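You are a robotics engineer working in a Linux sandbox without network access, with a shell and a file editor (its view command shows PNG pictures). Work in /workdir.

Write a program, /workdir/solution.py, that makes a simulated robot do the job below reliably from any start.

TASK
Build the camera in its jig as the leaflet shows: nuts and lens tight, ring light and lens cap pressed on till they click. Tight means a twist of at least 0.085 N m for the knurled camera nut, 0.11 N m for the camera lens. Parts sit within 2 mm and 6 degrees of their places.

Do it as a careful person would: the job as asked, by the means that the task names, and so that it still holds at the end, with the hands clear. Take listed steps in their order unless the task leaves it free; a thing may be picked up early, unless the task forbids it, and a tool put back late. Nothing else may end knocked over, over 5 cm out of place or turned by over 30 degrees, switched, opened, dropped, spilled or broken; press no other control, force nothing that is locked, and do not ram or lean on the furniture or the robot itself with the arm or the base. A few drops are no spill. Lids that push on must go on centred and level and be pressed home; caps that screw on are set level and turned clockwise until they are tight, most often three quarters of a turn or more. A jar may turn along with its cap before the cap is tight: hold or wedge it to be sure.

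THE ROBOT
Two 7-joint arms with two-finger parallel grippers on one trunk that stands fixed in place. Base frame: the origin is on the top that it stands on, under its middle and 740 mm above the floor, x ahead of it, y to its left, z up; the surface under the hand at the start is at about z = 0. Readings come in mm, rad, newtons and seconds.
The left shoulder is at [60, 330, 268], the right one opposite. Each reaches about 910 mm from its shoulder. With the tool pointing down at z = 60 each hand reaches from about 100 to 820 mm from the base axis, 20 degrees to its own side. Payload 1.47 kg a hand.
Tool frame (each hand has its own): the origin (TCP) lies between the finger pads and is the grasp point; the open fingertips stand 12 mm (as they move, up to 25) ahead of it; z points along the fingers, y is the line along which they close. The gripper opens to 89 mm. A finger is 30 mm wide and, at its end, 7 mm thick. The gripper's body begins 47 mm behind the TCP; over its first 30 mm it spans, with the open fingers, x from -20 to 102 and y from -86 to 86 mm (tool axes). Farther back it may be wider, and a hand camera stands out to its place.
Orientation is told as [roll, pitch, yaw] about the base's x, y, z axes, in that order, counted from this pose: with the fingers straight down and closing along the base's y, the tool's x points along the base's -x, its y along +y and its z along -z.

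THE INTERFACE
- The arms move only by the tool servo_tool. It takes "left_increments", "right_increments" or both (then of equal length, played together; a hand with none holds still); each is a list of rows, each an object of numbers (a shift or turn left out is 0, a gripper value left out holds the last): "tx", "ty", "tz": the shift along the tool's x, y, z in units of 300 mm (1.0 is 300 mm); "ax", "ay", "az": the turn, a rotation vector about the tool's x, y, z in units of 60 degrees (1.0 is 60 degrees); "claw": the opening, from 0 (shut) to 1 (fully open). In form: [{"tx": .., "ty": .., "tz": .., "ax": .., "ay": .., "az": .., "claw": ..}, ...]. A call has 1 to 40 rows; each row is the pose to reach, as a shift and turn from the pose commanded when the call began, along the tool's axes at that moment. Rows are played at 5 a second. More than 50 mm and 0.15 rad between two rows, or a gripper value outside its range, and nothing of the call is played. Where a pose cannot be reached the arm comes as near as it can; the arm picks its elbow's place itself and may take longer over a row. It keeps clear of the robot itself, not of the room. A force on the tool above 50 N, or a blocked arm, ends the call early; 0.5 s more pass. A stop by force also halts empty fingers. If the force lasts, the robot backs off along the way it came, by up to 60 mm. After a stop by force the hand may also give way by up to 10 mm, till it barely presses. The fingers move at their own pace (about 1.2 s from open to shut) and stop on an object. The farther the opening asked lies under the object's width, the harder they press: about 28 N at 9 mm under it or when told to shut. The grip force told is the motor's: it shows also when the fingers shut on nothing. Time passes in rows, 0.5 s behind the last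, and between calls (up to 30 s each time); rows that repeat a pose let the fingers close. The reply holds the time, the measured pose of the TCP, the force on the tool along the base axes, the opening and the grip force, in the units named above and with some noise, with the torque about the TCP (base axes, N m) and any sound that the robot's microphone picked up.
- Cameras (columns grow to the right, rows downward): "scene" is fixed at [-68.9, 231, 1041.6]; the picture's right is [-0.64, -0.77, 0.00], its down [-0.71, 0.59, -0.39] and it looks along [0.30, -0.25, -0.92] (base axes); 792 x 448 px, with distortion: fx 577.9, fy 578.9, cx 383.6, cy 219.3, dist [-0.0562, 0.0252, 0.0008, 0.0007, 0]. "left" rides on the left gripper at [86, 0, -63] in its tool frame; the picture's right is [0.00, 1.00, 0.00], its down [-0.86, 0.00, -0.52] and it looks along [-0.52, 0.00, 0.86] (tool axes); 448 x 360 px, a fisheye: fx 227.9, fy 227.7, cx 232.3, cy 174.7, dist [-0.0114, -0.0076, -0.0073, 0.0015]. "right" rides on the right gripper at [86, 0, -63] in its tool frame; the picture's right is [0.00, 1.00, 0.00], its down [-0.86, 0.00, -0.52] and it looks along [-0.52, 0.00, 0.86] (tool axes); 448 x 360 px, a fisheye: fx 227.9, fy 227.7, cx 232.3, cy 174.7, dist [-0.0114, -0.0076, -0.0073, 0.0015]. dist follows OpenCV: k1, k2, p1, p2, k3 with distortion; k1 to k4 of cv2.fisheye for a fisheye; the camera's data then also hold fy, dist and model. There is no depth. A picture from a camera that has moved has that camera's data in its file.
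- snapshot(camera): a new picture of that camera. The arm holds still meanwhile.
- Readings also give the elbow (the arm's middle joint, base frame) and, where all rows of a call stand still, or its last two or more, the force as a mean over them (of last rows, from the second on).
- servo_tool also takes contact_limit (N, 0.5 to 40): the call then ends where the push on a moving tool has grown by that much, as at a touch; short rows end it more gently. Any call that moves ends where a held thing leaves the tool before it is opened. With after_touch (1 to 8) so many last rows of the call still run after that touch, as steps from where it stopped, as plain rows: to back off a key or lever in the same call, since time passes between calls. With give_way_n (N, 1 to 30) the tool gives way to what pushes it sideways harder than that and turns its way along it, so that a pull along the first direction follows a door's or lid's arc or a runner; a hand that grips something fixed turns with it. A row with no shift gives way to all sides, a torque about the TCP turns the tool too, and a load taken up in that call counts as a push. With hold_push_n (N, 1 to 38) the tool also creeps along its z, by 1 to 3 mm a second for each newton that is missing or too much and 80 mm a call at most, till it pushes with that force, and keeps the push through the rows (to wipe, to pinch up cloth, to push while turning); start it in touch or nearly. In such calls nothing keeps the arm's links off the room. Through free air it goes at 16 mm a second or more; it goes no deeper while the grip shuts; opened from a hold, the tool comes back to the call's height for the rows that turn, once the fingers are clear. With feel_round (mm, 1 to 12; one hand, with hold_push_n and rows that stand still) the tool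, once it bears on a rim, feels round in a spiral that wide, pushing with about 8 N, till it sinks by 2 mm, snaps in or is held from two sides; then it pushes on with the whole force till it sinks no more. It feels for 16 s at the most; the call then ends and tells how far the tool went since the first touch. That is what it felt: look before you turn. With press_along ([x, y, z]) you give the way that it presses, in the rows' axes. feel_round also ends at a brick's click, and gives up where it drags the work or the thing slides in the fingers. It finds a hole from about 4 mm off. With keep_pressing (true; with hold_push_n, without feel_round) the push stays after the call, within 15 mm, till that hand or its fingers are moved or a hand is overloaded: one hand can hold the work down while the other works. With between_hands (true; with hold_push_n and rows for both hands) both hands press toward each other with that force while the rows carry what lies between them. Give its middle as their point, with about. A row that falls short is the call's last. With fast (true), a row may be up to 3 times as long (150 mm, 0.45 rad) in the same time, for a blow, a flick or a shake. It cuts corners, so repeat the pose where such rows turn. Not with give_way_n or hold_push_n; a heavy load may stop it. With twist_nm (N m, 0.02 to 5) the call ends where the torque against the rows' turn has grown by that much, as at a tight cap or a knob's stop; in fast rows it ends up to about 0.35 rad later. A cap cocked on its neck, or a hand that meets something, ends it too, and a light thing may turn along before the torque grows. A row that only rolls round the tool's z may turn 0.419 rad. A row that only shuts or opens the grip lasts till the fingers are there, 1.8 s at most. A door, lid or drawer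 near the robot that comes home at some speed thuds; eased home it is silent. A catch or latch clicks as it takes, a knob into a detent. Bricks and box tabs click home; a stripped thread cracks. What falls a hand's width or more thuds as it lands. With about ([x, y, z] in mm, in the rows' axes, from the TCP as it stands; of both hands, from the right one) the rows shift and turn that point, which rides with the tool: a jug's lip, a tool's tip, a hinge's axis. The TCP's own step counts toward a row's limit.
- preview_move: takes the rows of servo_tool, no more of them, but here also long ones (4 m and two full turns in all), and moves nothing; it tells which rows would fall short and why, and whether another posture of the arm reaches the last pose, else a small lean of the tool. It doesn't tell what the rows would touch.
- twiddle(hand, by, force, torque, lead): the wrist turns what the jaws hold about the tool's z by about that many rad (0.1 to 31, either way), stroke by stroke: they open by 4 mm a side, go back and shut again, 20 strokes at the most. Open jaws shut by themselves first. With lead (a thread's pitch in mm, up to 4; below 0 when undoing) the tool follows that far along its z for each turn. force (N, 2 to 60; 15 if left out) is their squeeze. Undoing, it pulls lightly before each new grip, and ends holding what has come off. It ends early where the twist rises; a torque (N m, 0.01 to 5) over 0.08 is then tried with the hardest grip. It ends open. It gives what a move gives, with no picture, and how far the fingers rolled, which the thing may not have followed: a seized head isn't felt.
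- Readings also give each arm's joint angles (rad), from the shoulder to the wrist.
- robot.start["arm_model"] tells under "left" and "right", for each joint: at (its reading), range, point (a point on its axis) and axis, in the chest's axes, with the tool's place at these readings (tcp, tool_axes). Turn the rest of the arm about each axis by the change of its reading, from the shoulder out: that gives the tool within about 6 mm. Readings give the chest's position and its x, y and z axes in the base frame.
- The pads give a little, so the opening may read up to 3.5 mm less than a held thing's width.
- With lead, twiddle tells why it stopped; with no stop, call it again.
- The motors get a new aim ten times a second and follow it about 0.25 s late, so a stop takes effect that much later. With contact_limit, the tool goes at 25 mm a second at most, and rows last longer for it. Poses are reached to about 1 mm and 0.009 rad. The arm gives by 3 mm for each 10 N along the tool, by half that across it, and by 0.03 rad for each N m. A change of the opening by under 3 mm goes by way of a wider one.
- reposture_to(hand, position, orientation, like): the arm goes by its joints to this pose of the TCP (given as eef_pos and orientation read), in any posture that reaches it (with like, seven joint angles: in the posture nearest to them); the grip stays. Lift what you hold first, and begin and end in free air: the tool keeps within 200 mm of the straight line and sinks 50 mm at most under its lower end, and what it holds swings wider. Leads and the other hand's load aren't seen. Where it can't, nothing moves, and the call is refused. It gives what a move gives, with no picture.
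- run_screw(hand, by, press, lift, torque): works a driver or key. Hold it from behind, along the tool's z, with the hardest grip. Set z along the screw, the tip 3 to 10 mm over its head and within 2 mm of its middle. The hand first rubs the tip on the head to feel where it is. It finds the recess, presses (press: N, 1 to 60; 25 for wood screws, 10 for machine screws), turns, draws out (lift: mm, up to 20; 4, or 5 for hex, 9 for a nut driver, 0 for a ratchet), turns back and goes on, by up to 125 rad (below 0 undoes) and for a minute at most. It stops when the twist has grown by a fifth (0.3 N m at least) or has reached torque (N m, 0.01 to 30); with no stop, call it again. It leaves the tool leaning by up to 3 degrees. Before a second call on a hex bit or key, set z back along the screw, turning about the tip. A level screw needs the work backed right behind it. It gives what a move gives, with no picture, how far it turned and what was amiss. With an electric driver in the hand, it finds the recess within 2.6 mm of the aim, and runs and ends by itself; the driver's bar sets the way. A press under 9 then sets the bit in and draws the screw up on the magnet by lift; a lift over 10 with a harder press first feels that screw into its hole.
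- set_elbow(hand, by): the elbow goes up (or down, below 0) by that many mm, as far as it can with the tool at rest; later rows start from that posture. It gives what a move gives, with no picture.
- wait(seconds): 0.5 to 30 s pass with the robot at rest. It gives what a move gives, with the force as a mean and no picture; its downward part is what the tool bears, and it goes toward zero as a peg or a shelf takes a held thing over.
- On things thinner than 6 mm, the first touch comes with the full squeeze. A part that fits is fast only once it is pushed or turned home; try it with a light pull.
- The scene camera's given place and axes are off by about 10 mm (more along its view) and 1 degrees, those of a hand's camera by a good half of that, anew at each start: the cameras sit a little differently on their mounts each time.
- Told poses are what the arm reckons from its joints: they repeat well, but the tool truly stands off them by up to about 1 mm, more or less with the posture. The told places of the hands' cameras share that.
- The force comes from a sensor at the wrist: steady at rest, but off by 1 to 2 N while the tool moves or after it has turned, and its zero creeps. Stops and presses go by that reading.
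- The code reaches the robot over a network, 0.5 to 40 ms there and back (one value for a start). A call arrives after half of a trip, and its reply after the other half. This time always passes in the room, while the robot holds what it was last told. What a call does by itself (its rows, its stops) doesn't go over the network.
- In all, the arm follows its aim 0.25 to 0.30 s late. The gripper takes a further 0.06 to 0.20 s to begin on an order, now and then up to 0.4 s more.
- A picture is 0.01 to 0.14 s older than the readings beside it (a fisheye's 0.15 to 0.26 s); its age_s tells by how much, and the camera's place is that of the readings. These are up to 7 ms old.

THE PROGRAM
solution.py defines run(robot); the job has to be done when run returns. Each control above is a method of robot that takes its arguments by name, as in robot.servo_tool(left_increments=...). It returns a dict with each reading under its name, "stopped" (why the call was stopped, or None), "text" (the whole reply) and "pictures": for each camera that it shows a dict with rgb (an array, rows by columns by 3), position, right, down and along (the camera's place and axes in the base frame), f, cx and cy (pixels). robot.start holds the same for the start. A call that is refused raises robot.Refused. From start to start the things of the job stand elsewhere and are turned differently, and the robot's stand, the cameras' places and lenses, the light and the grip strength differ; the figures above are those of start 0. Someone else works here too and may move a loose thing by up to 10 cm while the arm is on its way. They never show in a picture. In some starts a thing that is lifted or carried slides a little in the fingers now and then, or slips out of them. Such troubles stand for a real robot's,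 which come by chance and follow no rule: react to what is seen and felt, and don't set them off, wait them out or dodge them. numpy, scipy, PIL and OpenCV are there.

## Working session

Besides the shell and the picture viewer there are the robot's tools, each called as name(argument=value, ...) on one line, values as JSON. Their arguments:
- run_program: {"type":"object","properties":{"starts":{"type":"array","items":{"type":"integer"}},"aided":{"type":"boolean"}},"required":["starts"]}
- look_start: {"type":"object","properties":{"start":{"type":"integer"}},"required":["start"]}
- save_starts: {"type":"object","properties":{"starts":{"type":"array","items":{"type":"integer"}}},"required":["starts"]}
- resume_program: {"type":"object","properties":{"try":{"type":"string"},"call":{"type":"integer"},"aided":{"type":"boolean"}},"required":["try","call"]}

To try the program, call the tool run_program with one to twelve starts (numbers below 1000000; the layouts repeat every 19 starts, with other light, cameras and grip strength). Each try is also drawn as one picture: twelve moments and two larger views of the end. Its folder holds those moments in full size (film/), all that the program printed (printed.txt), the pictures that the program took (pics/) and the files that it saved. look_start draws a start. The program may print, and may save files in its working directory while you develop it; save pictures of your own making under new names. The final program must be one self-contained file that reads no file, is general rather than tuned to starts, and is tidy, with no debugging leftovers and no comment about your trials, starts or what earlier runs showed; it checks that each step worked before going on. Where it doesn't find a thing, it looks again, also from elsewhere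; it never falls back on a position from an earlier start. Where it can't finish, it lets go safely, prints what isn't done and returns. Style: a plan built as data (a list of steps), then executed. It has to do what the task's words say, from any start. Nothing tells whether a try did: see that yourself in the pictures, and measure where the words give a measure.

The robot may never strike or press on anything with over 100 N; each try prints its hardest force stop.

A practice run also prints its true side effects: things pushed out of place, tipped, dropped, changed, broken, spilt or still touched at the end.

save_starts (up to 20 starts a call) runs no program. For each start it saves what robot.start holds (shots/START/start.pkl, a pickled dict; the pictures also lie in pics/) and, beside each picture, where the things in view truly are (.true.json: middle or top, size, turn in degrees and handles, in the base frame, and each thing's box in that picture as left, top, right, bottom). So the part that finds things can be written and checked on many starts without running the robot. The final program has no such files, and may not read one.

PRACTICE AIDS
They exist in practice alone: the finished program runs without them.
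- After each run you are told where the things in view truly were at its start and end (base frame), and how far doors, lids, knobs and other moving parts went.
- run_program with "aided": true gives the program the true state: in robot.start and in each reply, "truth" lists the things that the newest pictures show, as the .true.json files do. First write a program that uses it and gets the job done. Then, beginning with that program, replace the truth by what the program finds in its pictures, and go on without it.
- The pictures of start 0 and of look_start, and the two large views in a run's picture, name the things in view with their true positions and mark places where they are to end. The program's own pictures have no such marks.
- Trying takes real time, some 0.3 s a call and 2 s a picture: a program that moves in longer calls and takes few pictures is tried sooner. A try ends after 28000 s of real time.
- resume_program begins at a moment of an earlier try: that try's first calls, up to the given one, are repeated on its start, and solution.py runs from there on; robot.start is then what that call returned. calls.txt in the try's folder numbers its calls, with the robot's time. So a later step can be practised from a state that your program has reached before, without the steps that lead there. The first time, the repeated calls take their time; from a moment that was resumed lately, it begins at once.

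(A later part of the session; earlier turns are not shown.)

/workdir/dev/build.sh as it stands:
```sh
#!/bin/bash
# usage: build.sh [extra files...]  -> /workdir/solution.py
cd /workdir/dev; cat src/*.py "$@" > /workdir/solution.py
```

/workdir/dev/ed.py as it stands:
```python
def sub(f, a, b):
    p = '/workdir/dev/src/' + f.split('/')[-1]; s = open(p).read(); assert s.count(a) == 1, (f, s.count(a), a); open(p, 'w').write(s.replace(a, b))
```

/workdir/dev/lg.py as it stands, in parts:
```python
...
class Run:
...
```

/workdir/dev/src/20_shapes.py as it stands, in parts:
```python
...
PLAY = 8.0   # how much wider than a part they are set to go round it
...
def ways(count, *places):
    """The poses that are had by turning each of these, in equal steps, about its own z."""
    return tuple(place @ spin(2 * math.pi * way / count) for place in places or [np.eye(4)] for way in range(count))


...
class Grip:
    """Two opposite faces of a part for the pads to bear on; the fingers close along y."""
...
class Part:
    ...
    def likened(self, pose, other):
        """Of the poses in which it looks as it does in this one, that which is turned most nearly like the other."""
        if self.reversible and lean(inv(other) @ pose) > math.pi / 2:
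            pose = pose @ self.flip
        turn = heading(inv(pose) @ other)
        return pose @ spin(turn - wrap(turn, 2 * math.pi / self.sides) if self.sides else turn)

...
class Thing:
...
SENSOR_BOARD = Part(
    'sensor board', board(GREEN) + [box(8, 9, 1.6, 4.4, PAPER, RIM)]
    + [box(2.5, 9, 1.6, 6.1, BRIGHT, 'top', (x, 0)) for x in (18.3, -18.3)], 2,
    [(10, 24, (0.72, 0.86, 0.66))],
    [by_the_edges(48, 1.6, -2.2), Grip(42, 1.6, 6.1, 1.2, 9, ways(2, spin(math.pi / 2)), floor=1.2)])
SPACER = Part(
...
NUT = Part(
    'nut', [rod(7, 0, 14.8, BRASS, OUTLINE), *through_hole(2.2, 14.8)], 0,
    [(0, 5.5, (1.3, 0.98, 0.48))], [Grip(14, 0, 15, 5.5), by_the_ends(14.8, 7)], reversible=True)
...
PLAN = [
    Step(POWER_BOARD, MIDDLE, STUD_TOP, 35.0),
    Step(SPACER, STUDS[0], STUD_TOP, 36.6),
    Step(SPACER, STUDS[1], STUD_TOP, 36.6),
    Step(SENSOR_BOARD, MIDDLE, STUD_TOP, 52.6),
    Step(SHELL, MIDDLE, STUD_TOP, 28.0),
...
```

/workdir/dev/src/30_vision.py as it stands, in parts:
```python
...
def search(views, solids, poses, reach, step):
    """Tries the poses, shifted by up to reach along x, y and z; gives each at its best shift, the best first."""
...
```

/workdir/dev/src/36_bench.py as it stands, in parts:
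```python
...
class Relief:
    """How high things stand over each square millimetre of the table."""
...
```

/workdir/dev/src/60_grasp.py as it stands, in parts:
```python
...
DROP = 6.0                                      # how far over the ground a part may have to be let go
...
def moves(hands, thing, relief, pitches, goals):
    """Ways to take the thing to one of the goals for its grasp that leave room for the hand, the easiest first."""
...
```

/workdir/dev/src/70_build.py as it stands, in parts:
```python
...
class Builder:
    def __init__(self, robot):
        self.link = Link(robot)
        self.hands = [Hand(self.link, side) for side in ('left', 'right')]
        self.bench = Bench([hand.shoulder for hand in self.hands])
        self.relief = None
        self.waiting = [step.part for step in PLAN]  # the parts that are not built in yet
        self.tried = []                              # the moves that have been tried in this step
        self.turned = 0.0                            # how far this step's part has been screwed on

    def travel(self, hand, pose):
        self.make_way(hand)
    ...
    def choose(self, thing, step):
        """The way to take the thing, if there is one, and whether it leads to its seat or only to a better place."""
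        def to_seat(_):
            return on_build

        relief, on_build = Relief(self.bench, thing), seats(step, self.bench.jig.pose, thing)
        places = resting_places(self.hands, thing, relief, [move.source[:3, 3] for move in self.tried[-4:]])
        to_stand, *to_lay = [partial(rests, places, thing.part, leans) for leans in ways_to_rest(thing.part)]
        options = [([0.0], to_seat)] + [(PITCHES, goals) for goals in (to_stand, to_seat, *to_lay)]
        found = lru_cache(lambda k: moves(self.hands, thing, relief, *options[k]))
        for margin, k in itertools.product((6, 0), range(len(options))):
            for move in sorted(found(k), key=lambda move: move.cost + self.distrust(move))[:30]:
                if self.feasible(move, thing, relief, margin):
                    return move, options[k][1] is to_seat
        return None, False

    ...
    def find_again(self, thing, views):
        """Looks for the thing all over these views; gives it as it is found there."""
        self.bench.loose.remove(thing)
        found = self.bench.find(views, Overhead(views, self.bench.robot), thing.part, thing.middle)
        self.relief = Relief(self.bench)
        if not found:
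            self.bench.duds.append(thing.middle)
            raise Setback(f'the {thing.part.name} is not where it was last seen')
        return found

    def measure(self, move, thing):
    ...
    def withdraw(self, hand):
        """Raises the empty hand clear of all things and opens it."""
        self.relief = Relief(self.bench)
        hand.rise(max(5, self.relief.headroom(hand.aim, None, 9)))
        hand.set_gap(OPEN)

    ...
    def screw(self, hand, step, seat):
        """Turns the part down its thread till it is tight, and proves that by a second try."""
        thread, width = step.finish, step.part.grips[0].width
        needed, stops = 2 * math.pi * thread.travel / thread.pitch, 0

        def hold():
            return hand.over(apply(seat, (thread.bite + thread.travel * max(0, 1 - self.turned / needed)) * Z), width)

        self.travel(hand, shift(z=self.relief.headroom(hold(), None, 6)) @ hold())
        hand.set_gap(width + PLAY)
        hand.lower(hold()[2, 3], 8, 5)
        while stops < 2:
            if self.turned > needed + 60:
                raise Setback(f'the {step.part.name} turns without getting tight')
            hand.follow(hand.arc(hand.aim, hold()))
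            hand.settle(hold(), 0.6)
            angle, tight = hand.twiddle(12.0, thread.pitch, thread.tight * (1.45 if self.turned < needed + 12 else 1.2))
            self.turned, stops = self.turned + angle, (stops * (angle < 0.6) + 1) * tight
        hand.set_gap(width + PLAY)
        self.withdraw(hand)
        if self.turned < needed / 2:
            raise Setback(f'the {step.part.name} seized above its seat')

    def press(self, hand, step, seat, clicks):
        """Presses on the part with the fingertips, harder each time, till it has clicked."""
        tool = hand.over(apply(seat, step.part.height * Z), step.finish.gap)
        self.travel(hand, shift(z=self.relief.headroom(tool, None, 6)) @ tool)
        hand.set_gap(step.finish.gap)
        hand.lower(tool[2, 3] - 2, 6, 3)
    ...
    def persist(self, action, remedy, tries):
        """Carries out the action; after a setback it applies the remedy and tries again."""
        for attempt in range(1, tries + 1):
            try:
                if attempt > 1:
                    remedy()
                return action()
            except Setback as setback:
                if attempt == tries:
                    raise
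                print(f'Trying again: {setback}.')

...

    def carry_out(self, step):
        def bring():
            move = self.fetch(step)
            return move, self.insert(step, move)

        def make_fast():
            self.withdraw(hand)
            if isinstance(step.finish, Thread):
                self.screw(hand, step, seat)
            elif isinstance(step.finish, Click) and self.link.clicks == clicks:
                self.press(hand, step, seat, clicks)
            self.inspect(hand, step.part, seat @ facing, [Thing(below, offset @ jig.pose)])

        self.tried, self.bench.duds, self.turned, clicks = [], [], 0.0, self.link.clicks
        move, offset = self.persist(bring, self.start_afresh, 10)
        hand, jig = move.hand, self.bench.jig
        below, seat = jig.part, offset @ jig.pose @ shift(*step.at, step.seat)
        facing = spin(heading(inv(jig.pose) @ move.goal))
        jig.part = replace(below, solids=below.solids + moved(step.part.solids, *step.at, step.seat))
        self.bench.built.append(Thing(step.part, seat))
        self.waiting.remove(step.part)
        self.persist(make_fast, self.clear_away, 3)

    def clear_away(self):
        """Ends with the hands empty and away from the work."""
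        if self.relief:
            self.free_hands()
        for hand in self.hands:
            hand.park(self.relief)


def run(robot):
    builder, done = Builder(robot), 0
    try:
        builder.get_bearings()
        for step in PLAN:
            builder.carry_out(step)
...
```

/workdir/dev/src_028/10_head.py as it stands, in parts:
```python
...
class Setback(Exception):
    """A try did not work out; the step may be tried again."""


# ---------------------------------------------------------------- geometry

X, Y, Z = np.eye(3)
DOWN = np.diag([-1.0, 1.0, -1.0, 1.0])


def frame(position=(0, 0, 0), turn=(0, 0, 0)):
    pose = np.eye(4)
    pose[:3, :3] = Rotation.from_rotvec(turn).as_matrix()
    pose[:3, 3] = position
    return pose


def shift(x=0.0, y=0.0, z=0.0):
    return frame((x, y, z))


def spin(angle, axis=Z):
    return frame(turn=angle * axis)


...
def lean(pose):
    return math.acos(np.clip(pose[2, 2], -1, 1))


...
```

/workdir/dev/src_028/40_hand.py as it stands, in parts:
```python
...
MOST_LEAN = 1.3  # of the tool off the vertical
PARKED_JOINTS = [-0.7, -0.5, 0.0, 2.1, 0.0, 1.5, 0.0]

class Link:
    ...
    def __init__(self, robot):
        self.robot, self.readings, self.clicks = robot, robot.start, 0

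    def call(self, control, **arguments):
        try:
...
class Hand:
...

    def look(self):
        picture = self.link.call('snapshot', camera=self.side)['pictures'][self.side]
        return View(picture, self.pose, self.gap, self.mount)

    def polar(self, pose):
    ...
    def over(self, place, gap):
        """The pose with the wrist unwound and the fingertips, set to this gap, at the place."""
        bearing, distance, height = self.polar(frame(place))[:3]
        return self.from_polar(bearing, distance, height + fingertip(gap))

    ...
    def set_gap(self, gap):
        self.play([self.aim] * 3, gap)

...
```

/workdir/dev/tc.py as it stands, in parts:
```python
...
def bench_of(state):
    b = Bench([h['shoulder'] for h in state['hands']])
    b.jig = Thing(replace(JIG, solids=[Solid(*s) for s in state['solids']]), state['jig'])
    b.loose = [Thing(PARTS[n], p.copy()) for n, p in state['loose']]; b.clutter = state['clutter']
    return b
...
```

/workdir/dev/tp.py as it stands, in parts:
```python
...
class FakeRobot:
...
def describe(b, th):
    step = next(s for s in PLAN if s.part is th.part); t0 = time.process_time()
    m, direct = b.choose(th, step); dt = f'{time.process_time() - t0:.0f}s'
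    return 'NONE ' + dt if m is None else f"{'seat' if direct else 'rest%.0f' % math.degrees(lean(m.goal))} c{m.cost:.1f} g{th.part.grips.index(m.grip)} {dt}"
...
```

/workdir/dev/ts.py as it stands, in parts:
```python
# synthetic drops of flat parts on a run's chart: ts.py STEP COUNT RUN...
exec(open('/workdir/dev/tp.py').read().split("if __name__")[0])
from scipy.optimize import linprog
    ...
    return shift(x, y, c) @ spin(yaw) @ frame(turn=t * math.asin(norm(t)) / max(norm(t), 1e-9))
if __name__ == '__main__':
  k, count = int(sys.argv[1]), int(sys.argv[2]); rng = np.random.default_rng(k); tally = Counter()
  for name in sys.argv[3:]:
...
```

```bash
cd /workdir/dev; cat > tmp.py <<'EOF'
import re, glob
for f in sorted(glob.glob('/workdir/runs/029_start5[0345679]/trace.txt') + glob.glob('/workdir/runs/028_start46/trace.txt') + glob.glob('/workdir/runs/026_start1[0-4]/trace.txt')):
    L = open(f).read(3000000).split('\n'); tilt = None; out = []
    for i, l in enumerate(L):
        m = re.search(r'<measure \(nut.*\]/(\d+)', l)
        if m: tilt = m[1]
        if '>insert  <nut' in l:
            S = []
            for x in L[i + 1:i + 60]:
                if '>let_go' in x: 
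                    k = next(j for j, s in enumerate(S) if s[2]); out.append(f'{tilt}: dz{S[-1][0] - S[k - 1][0] + 8:.1f} F{S[-1][1]:.0f}'); break
                if '!insert' in x: break
                s = re.search(r'\.servo \w \d+ +(\{.*?\})? *\[([^\]]*)\] \[[^\]]*\] F \[([^\]]*)\]', x)
                if s: S.append((float(s[2].split()[2]), float(s[3].split()[2]), bool(s[1])))
    print(f.split('/')[-2], out)
EOF
python3 tmp.py
```

```text
026_start10 ['None: dz-0.7 F3', 'None: dz-1.2 F3']
026_start11 ['None: dz-1.6 F1', 'None: dz-0.7 F1']
026_start12 ['None: dz-0.7 F10', 'None: dz-1.2 F0']
026_start14 ['None: dz0.6 F0', 'None: dz-2.5 F8']
028_start46 ['0: dz-1.7 F0', '0: dz-1.9 F1']
029_start50 ['0: dz-1.1 F5', '0: dz-2.0 F7']
029_start53 ['0: dz0.5 F3']
029_start54 ['0: dz0.1 F-0', '0: dz-0.2 F3']
029_start55 ['0: dz-2.1 F-2', '0: dz-1.6 F1']
029_start56 ['0: dz0.1 F3', '180: dz-2.4 F-0']
029_start57 ['0: dz0.1 F4', '180: dz-2.0 F0']
029_start59 ['180: dz-2.4 F-0']
```

```bash
cd /workdir/dev; cp -r src src_029; cat > tmp.py <<'EOF'
from ed import sub
sub('10_head.py', "import re\n", "import re\nimport time\n")
sub('10_head.py', '''    """A try did not work out; the step may be tried again."""
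''', '''    """A try did not work out; the step may be tried again."""


class WrongWayUp(Exception):
    """A nut, whose ends look alike, has not taken its thread."""


class OutOfTime(Exception):
    """The job has gone on for too long."""
''')
sub('40_hand.py', '''PARKED_JOINTS = ''', '''PATIENCE = 4200.0  # the seconds by the clock after which the job is given up
PARKED_JOINTS = ''')
sub('40_hand.py', '''robot, robot.start, 0
''', '''robot, robot.start, 0
        self.deadline = time.monotonic() + PATIENCE
''')
sub('40_hand.py', '''    def look(self):
''', '''    def look(self):
        if time.monotonic() > self.link.deadline:
            raise OutOfTime('the time is up')
''')
sub('20_shapes.py', '''ways(2, spin(math.pi / 2)), floor=1.2)])''', '''ways(2, spin(math.pi / 2)), floor=1.2),
     Grip(18, 1.6, 6.1, 1.8, 2.5, ways(2, shift(18.3), shift(-18.3)), floor=1.8)])''')
sub('70_build.py', '''has been screwed on
''', '''has been screwed on
        self.end_known = False                       # whether it has shown which of its like ends belongs up
''')
sub('70_build.py', '''        found = lru_cache(lambda k: moves(self.hands, thing, relief, *options[k]))
''', '''        planned = Thing(replace(thing.part, reversible=False), thing.pose) if self.end_known else thing
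        found = lru_cache(lambda k: moves(self.hands, planned, relief, *options[k]))
''')
sub('70_build.py', '''is not where it was last seen')
''', '''is not where it was last seen')
        found.pose = thing.part.likened(found.pose, thing.pose)
''')
sub('70_build.py', '''        while stops < 2:
            if self.turned > needed + 60:
                raise Setback(f'the {step.part.name} turns without getting tight')
''', '''        for _ in range(15):
''')
sub('70_build.py', ''' + 1) * tight
        hand.set_gap(width + PLAY)
        self.withdraw(hand)
''', ''' + 1) * tight
            unthreaded = hand.gap < 3 or self.turned > needed + 60  # it has slid down the stud, or spins on it
            if stops == 2 or unthreaded:
                break
        hand.set_gap(width + PLAY)
        self.withdraw(hand)
        if unthreaded and step.part.reversible:
            raise WrongWayUp(f'the {step.part.name} does not take its thread')
        if stops < 2:
            raise Setback(f'the {step.part.name} does not get tight')
''')
sub('70_build.py', '''    def carry_out(self, step):
        def bring():''', '''    def build_in(self, step):
        """Brings the step's part to its seat, makes it fast and checks it."""
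        def bring():''')
sub('70_build.py', "self.tried, self.bench.duds, self.turned, clicks = [], [], 0.0, self.link.clicks", "self.tried, self.bench.duds, self.turned, clicks = [], [], 0.0, self.link.clicks")
sub('70_build.py', '''        self.persist(make_fast, self.clear_away, 3)
''', '''        self.persist(make_fast, self.clear_away, 3)

    def carry_out(self, step):
        """Builds in the step's part; one that proves to be upside down is taken off again and turned over."""
        below, self.end_known = self.bench.jig.part, False
        for _ in range(3):
            try:
                return self.build_in(step)
            except WrongWayUp as trouble:
                print(f'Turning it over: {trouble}.')
                self.bench.jig.part, self.end_known = below, True
                self.bench.loose.append(Thing(step.part, self.bench.built.pop().pose @ step.part.flip))
                self.waiting.append(step.part)
        raise Setback(f'the {step.part.name} takes its thread neither way up')
''')
sub('70_build.py', '''    except Setback as setback:
        print(f'Stopped: {setback}.''', '''    except (Setback, OutOfTime) as reason:
        print(f'Stopped: {reason}.''')
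EOF
python3 tmp.py; cat > tn.py <<'EOF'
exec(open('/workdir/dev/ts.py').read().split("if __name__ == '__main__':\n  k")[0].replace('if __name__', 'if 0 and __name__'))
for name, k in (('026_start0', 6), ('026_start10', 7)):
    R = Run(name); st = R.log['states'][k]; b = Builder(FakeRobot()); b.feasible = lambda *a: True; b.bench = bench_of(st); b.end_known = True
    th = Thing(NUT, b.bench.jig.pose @ shift(*PLAN[k].at, 68) @ NUT.flip)
    for _ in range(5):
        b.bench.loose.append(th); b.relief = Relief(b.bench); t0 = time.time(); m, direct = b.choose(th, PLAN[k]); b.bench.loose.remove(th)
        print(name, 'lean %.0f ->' % math.degrees(lean(th.pose)), m and ('%.0f' % math.degrees(lean(m.goal)), 'source %.0f' % math.degrees(lean(m.source)), m.grip.width, 'tool %.0f/%.0f' % tuple(math.degrees(lean(p @ m.grasp @ DOWN)) for p in (m.source, m.goal))), direct, '%.0fs' % (time.time() - t0), flush=True)
        if direct or not m: break
        th = Thing(NUT, shift(z=-DROP) @ m.goal)
R = Run('029_start58'); st = R.log['states'][3]; b = Builder(FakeRobot()); b.feasible = lambda *a: True; b.bench = bench_of(st)
th = next(t for t in b.bench.loose if t.part is SENSOR_BOARD); th.pose = frame((346.5, 120.3, 0.1), (0, 0, -0.04)); b.relief = Relief(b.bench); print(describe(b, th))
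EOF
timeout 150 python3 tn.py
```

```text
026_start0 lean 180 -> ('90', 'source 180', 14, 'tool 20/70') False 18s
026_start0 lean 90 -> ('0', 'source 90', 14, 'tool 40/50') True 3s
026_start10 lean 180 -> ('90', 'source 180', 14, 'tool 70/20') False 21s
026_start10 lean 90 -> ('0', 'source 90', 14, 'tool 40/50') True 3s
NONE 17s
```

```bash
cd /workdir/dev; grep -n "50 N" -B7 ../runs/029_start61/trace.txt | grep -v preview | cut -c1-220 | head -12; grep "reposture_to was refused\|REFUSED" -B4 ../runs/029_start60/trace.txt | cut -c1-200 | head -7; grep -c "rest_load" ../runs/029_start5[045]/trace.txt; for s in 50 54 55; do tail -1 ../runs/029_start$s/trace.txt; done
```

```text
382-[253 408s]   .servo r 2  [356.5  85.3  32.3] [ 0.    0.52 -1.87] F [-2.2 -1.3  6.5] gap 19.9 0.2 head pan, tilt: [0.026, 1.133]
383-[254 409s]   .servo r 2  [355.6  82.5  31. ] [ 0.01  0.52 -1.85] F [-1.1 -2.4 11.8] gap 19.9 0.2 head pan, tilt: [0.026, 1.133]
384-[255 410s]   .servo r 2  [355.6  82.8  30.8] [ 0.    0.52 -1.85] F [-3.5 -2.5 13.3] gap 19.9 0.1 head pan, tilt: [0.026, 1.133]
385-[256 411s]   .servo r 2  [355.4  83.7  30.8] [ 0.    0.52 -1.85] F [-2.5 -2.8 14.6] gap 19.9 0.0 head pan, tilt: [0.026, 1.133]
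386-[257 412s]   .servo r 2  [356.2  84.8  31.4] [-0.    0.53 -1.87] F [-4.1 -2.7 14.7] gap 19.9 0.1 head pan, tilt: [0.026, 1.133]
387-[258 413s]   .servo r 2  [356.4  84.1  31.2] [-0.    0.53 -1.87] F [-3.8 -2.7 14.6] gap 19.9 0.0 head pan, tilt: [0.026, 1.133]
388-[259 415s]   .servo r 3  [356.4  83.   32.7] [ 0.01  0.52 -1.86] F [ 2.4 -9.9  9.4] gap 11.9 28.0 head pan, tilt: [0.026, 1.131]
389:[260 416s]   .servo r 5  [353.   87.7  33.1] [-0.    0.53 -1.86] F [0.9 2.4 3.8] gap 11.5 27.3 head pan, tilt: [0.026, 1.133] | stops so far: 1, the hardest at 50 N | stopped in row 1 (right hand): the force on the t
390:[260 416s]  !pick_up the right arm was stopped: stopped in row 1 (right hand): the force on the tool passed its limit at 50 N (the readings are from after the stop); the commanded pose is now the measured one
391:[260 416s] !fetch the right arm was stopped: stopped in row 1 (right hand): the force on the tool passed its limit at 50 N (the readings are from after the stop); the commanded pose is now the measured one
392-[260 416s] >start_afresh 
393-[260 416s]  >free_hands 
[415 706s]  >spot  spacer
[415 706s]  <spot spacer@[367.68 316.98   0.95   0.    -0.     0.  ] lean0 true[368.0, 317.0, 8.0]/0 err[-0. -0.  1.] 
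[416 712s]  .servo r 25  [ 304.  -536.9  339.8] [ 0.   -0.01  2.44] F [ 0.3 -0.7 -0.9] gap 88.8 0.1 
[417 713s]  .servo r 2  [ 304.1 -536.9  339.8] [ 0.   -0.01  2.44] F [ 0.4 -0.8 -0.9] gap 88.8 0.0 
[417 713s]  REFUSED reposture_to reposture_to was refused: it found no way there; nothing moved
[417 713s] !fetch reposture_to was refused: it found no way there; nothing moved
../runs/029_start50/trace.txt:2
../runs/029_start54/trace.txt:0
../runs/029_start55/trace.txt:2
[1282 2544s] real 5541 cpu 554
[1380 2732s] real 7200 cpu 1404
[1064 2019s] real 4966 cpu 681
```

```bash
cd /workdir/dev; sed -i 's/PATIENCE = 4200.0/PATIENCE = 4800.0/' src/40_hand.py; ./build.sh; awk 'length > 120 {print FILENAME": "FNR": "length}' ../solution.py; grep -n "def screw" -A30 ../solution.py; grep -n "def build_in" -A62 ../solution.py; cat > tmp.py <<'EOF'
import ast, builtins, symtable
src = open('/workdir/solution.py').read(); ns = {}; exec(src, ns)
def walk(t):
    for s in t.get_symbols():
        if s.is_global() and s.is_referenced() and s.get_name() not in ns and not hasattr(builtins, s.get_name()): print('undefined', s.get_name())
    for c in t.get_children(): walk(c)
walk(symtable.symtable(src, 's', 'exec'))
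import re
for n in ns:
    if not n.startswith('__') and len(re.findall(r'\b%s\b' % n, src)) < 2: print('unused', n)
EOF
python3 tmp.py; grep -n "open(\|pickle\|truth" ../solution.py; grep -h ">pick_up" ../runs/029_start5[0345]/trace.txt | grep -o "toollean[0-9/]* goal\[[^]]*\] lean[0-9]*) \(nut\|spacer\)" | grep -v "lean0/0" | cut -c1-110 | head -12
```

```text
1593:    def screw(self, hand, step, seat):
1594-        """Turns the part down its thread till it is tight, and proves that by a second try."""
1595-        thread, width = step.finish, step.part.grips[0].width
1596-        needed, stops = 2 * math.pi * thread.travel / thread.pitch, 0
1597-
1598-        def hold():
1599-            return hand.over(apply(seat, (thread.bite + thread.travel * max(0, 1 - self.turned / needed)) * Z), width)
1600-
1601-        self.travel(hand, shift(z=self.relief.headroom(hold(), None, 6)) @ hold())
1602-        hand.set_gap(width + PLAY)
1603-        hand.lower(hold()[2, 3], 8, 5)
1604-        for _ in range(15):
1605-            hand.follow(hand.arc(hand.aim, hold()))
1606-            hand.settle(hold(), 0.6)
1607-            angle, tight = hand.twiddle(12.0, thread.pitch, thread.tight * (1.45 if self.turned < needed + 12 else 1.2))
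1608-            self.turned, stops = self.turned + angle, (stops * (angle < 0.6) + 1) * tight
1609-            unthreaded = hand.gap < 3 or self.turned > needed + 60  # it has slid down the stud, or spins on it
1610-            if stops == 2 or unthreaded:
1611-                break
1612-        hand.set_gap(width + PLAY)
1613-        self.withdraw(hand)
1614-        if unthreaded and step.part.reversible:
1615-            raise WrongWayUp(f'the {step.part.name} does not take its thread')
1616-        if stops < 2:
1617-            raise Setback(f'the {step.part.name} does not get tight')
1618-        if self.turned < needed / 2:
1619-            raise Setback(f'the {step.part.name} seized above its seat')
1620-
1621-    def press(self, hand, step, seat, clicks):
1622-        """Presses on the part with the fingertips, harder each time, till it has clicked."""
1623-        tool = hand.over(apply(seat, step.part.height * Z), step.finish.gap)
1693:    def build_in(self, step):
1694-        """Brings the step's part to its seat, makes it fast and checks it."""
1695-        def bring():
1696-            move = self.fetch(step)
1697-            return move, self.insert(step, move)
1698-
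1699-        def make_fast():
1700-            self.withdraw(hand)
1701-            if isinstance(step.finish, Thread):
1702-                self.screw(hand, step, seat)
1703-            elif isinstance(step.finish, Click) and self.link.clicks == clicks:
1704-                self.press(hand, step, seat, clicks)
1705-            self.inspect(hand, step.part, seat @ facing, [Thing(below, offset @ jig.pose)])
1706-
1707-        self.tried, self.bench.duds, self.turned, clicks = [], [], 0.0, self.link.clicks
1708-        move, offset = self.persist(bring, self.start_afresh, 10)
1709-        hand, jig = move.hand, self.bench.jig
1710-        below, seat = jig.part, offset @ jig.pose @ shift(*step.at, step.seat)
1711-        facing = spin(heading(inv(jig.pose) @ move.goal))
1712-        jig.part = replace(below, solids=below.solids + moved(step.part.solids, *step.at, step.seat))
1713-        self.bench.built.append(Thing(step.part, seat))
1714-        self.waiting.remove(step.part)
1715-        self.persist(make_fast, self.clear_away, 3)
1716-
1717-    def carry_out(self, step):
1718-        """Builds in the step's part; one that proves to be upside down is taken off again and turned over."""
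1719-        below, self.end_known = self.bench.jig.part, False
1720-        for _ in range(3):
1721-            try:
1722-                return self.build_in(step)
1723-            except WrongWayUp as trouble:
1724-                print(f'Turning it over: {trouble}.')
1725-                self.bench.jig.part, self.end_known = below, True
1726-                self.bench.loose.append(Thing(step.part, self.bench.built.pop().pose @ step.part.flip))
1727-                self.waiting.append(step.part)
1728-        raise Setback(f'the {step.part.name} takes its thread neither way up')
1729-
1730-    def clear_away(self):
1731-        """Ends with the hands empty and away from the work."""
1732-        if self.relief:
1733-            self.free_hands()
1734-        for hand in self.hands:
1735-            hand.park(self.relief)
1736-
1737-
1738-def run(robot):
1739-    builder, done = Builder(robot), 0
1740-    try:
1741-        builder.get_bearings()
1742-        for step in PLAN:
1743-            builder.carry_out(step)
1744-            done += 1
1745-    except (Setback, OutOfTime) as reason:
1746-        print(f'Stopped: {reason}. Not done: {", ".join(step.part.name for step in PLAN[done:])}.')
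1747-    else:
1748-        print('The camera is built.')
1749-    with suppress(Setback):
1750-        builder.persist(builder.clear_away, lambda: None, 3)
undefined at
undefined y
undefined x
undefined z
undefined rim
unused run
toollean60/30 goal[374.   -38.49  72.5    0.     0.    60.03] lean0) nut
toollean60/30 goal[ 355. -185.   11.   -0.   -0. -120.] lean0) nut
toollean10/10 goal[ 330. -260.   11.   -0.   -0.  -15.] lean0) nut
toollean20/20 goal[405. -10.   6.   0.   0.  15.] lean0) spacer
toollean60/30 goal[ 280. -485.    6.   -0.    0. -120.] lean0) nut
toollean1/0 goal[ 173.59 -613.7    12.97  100.36   70.27  122.05] lean90) nut
toollean14/0 goal[198.59 -38.7   12.99   0.    93.45  46.72] lean90) nut
toollean60/30 goal[ 330. -210.   11.   -0.   -0. -150.] lean0) nut
toollean60/30 goal[ 280. -135.   11.   -0.   -0. -150.] lean0) nut
toollean50/40 goal[335.83  -0.88  72.5    0.     0.     0.01] lean0) nut
toollean60/30 goal[ 180.  -10.    6.   -0.    0. -120.] lean0) nut
```

```bash
cd /workdir/dev; cp -r src src_030; cp ../solution.py sol_030.py
```

```text
(no output)
```

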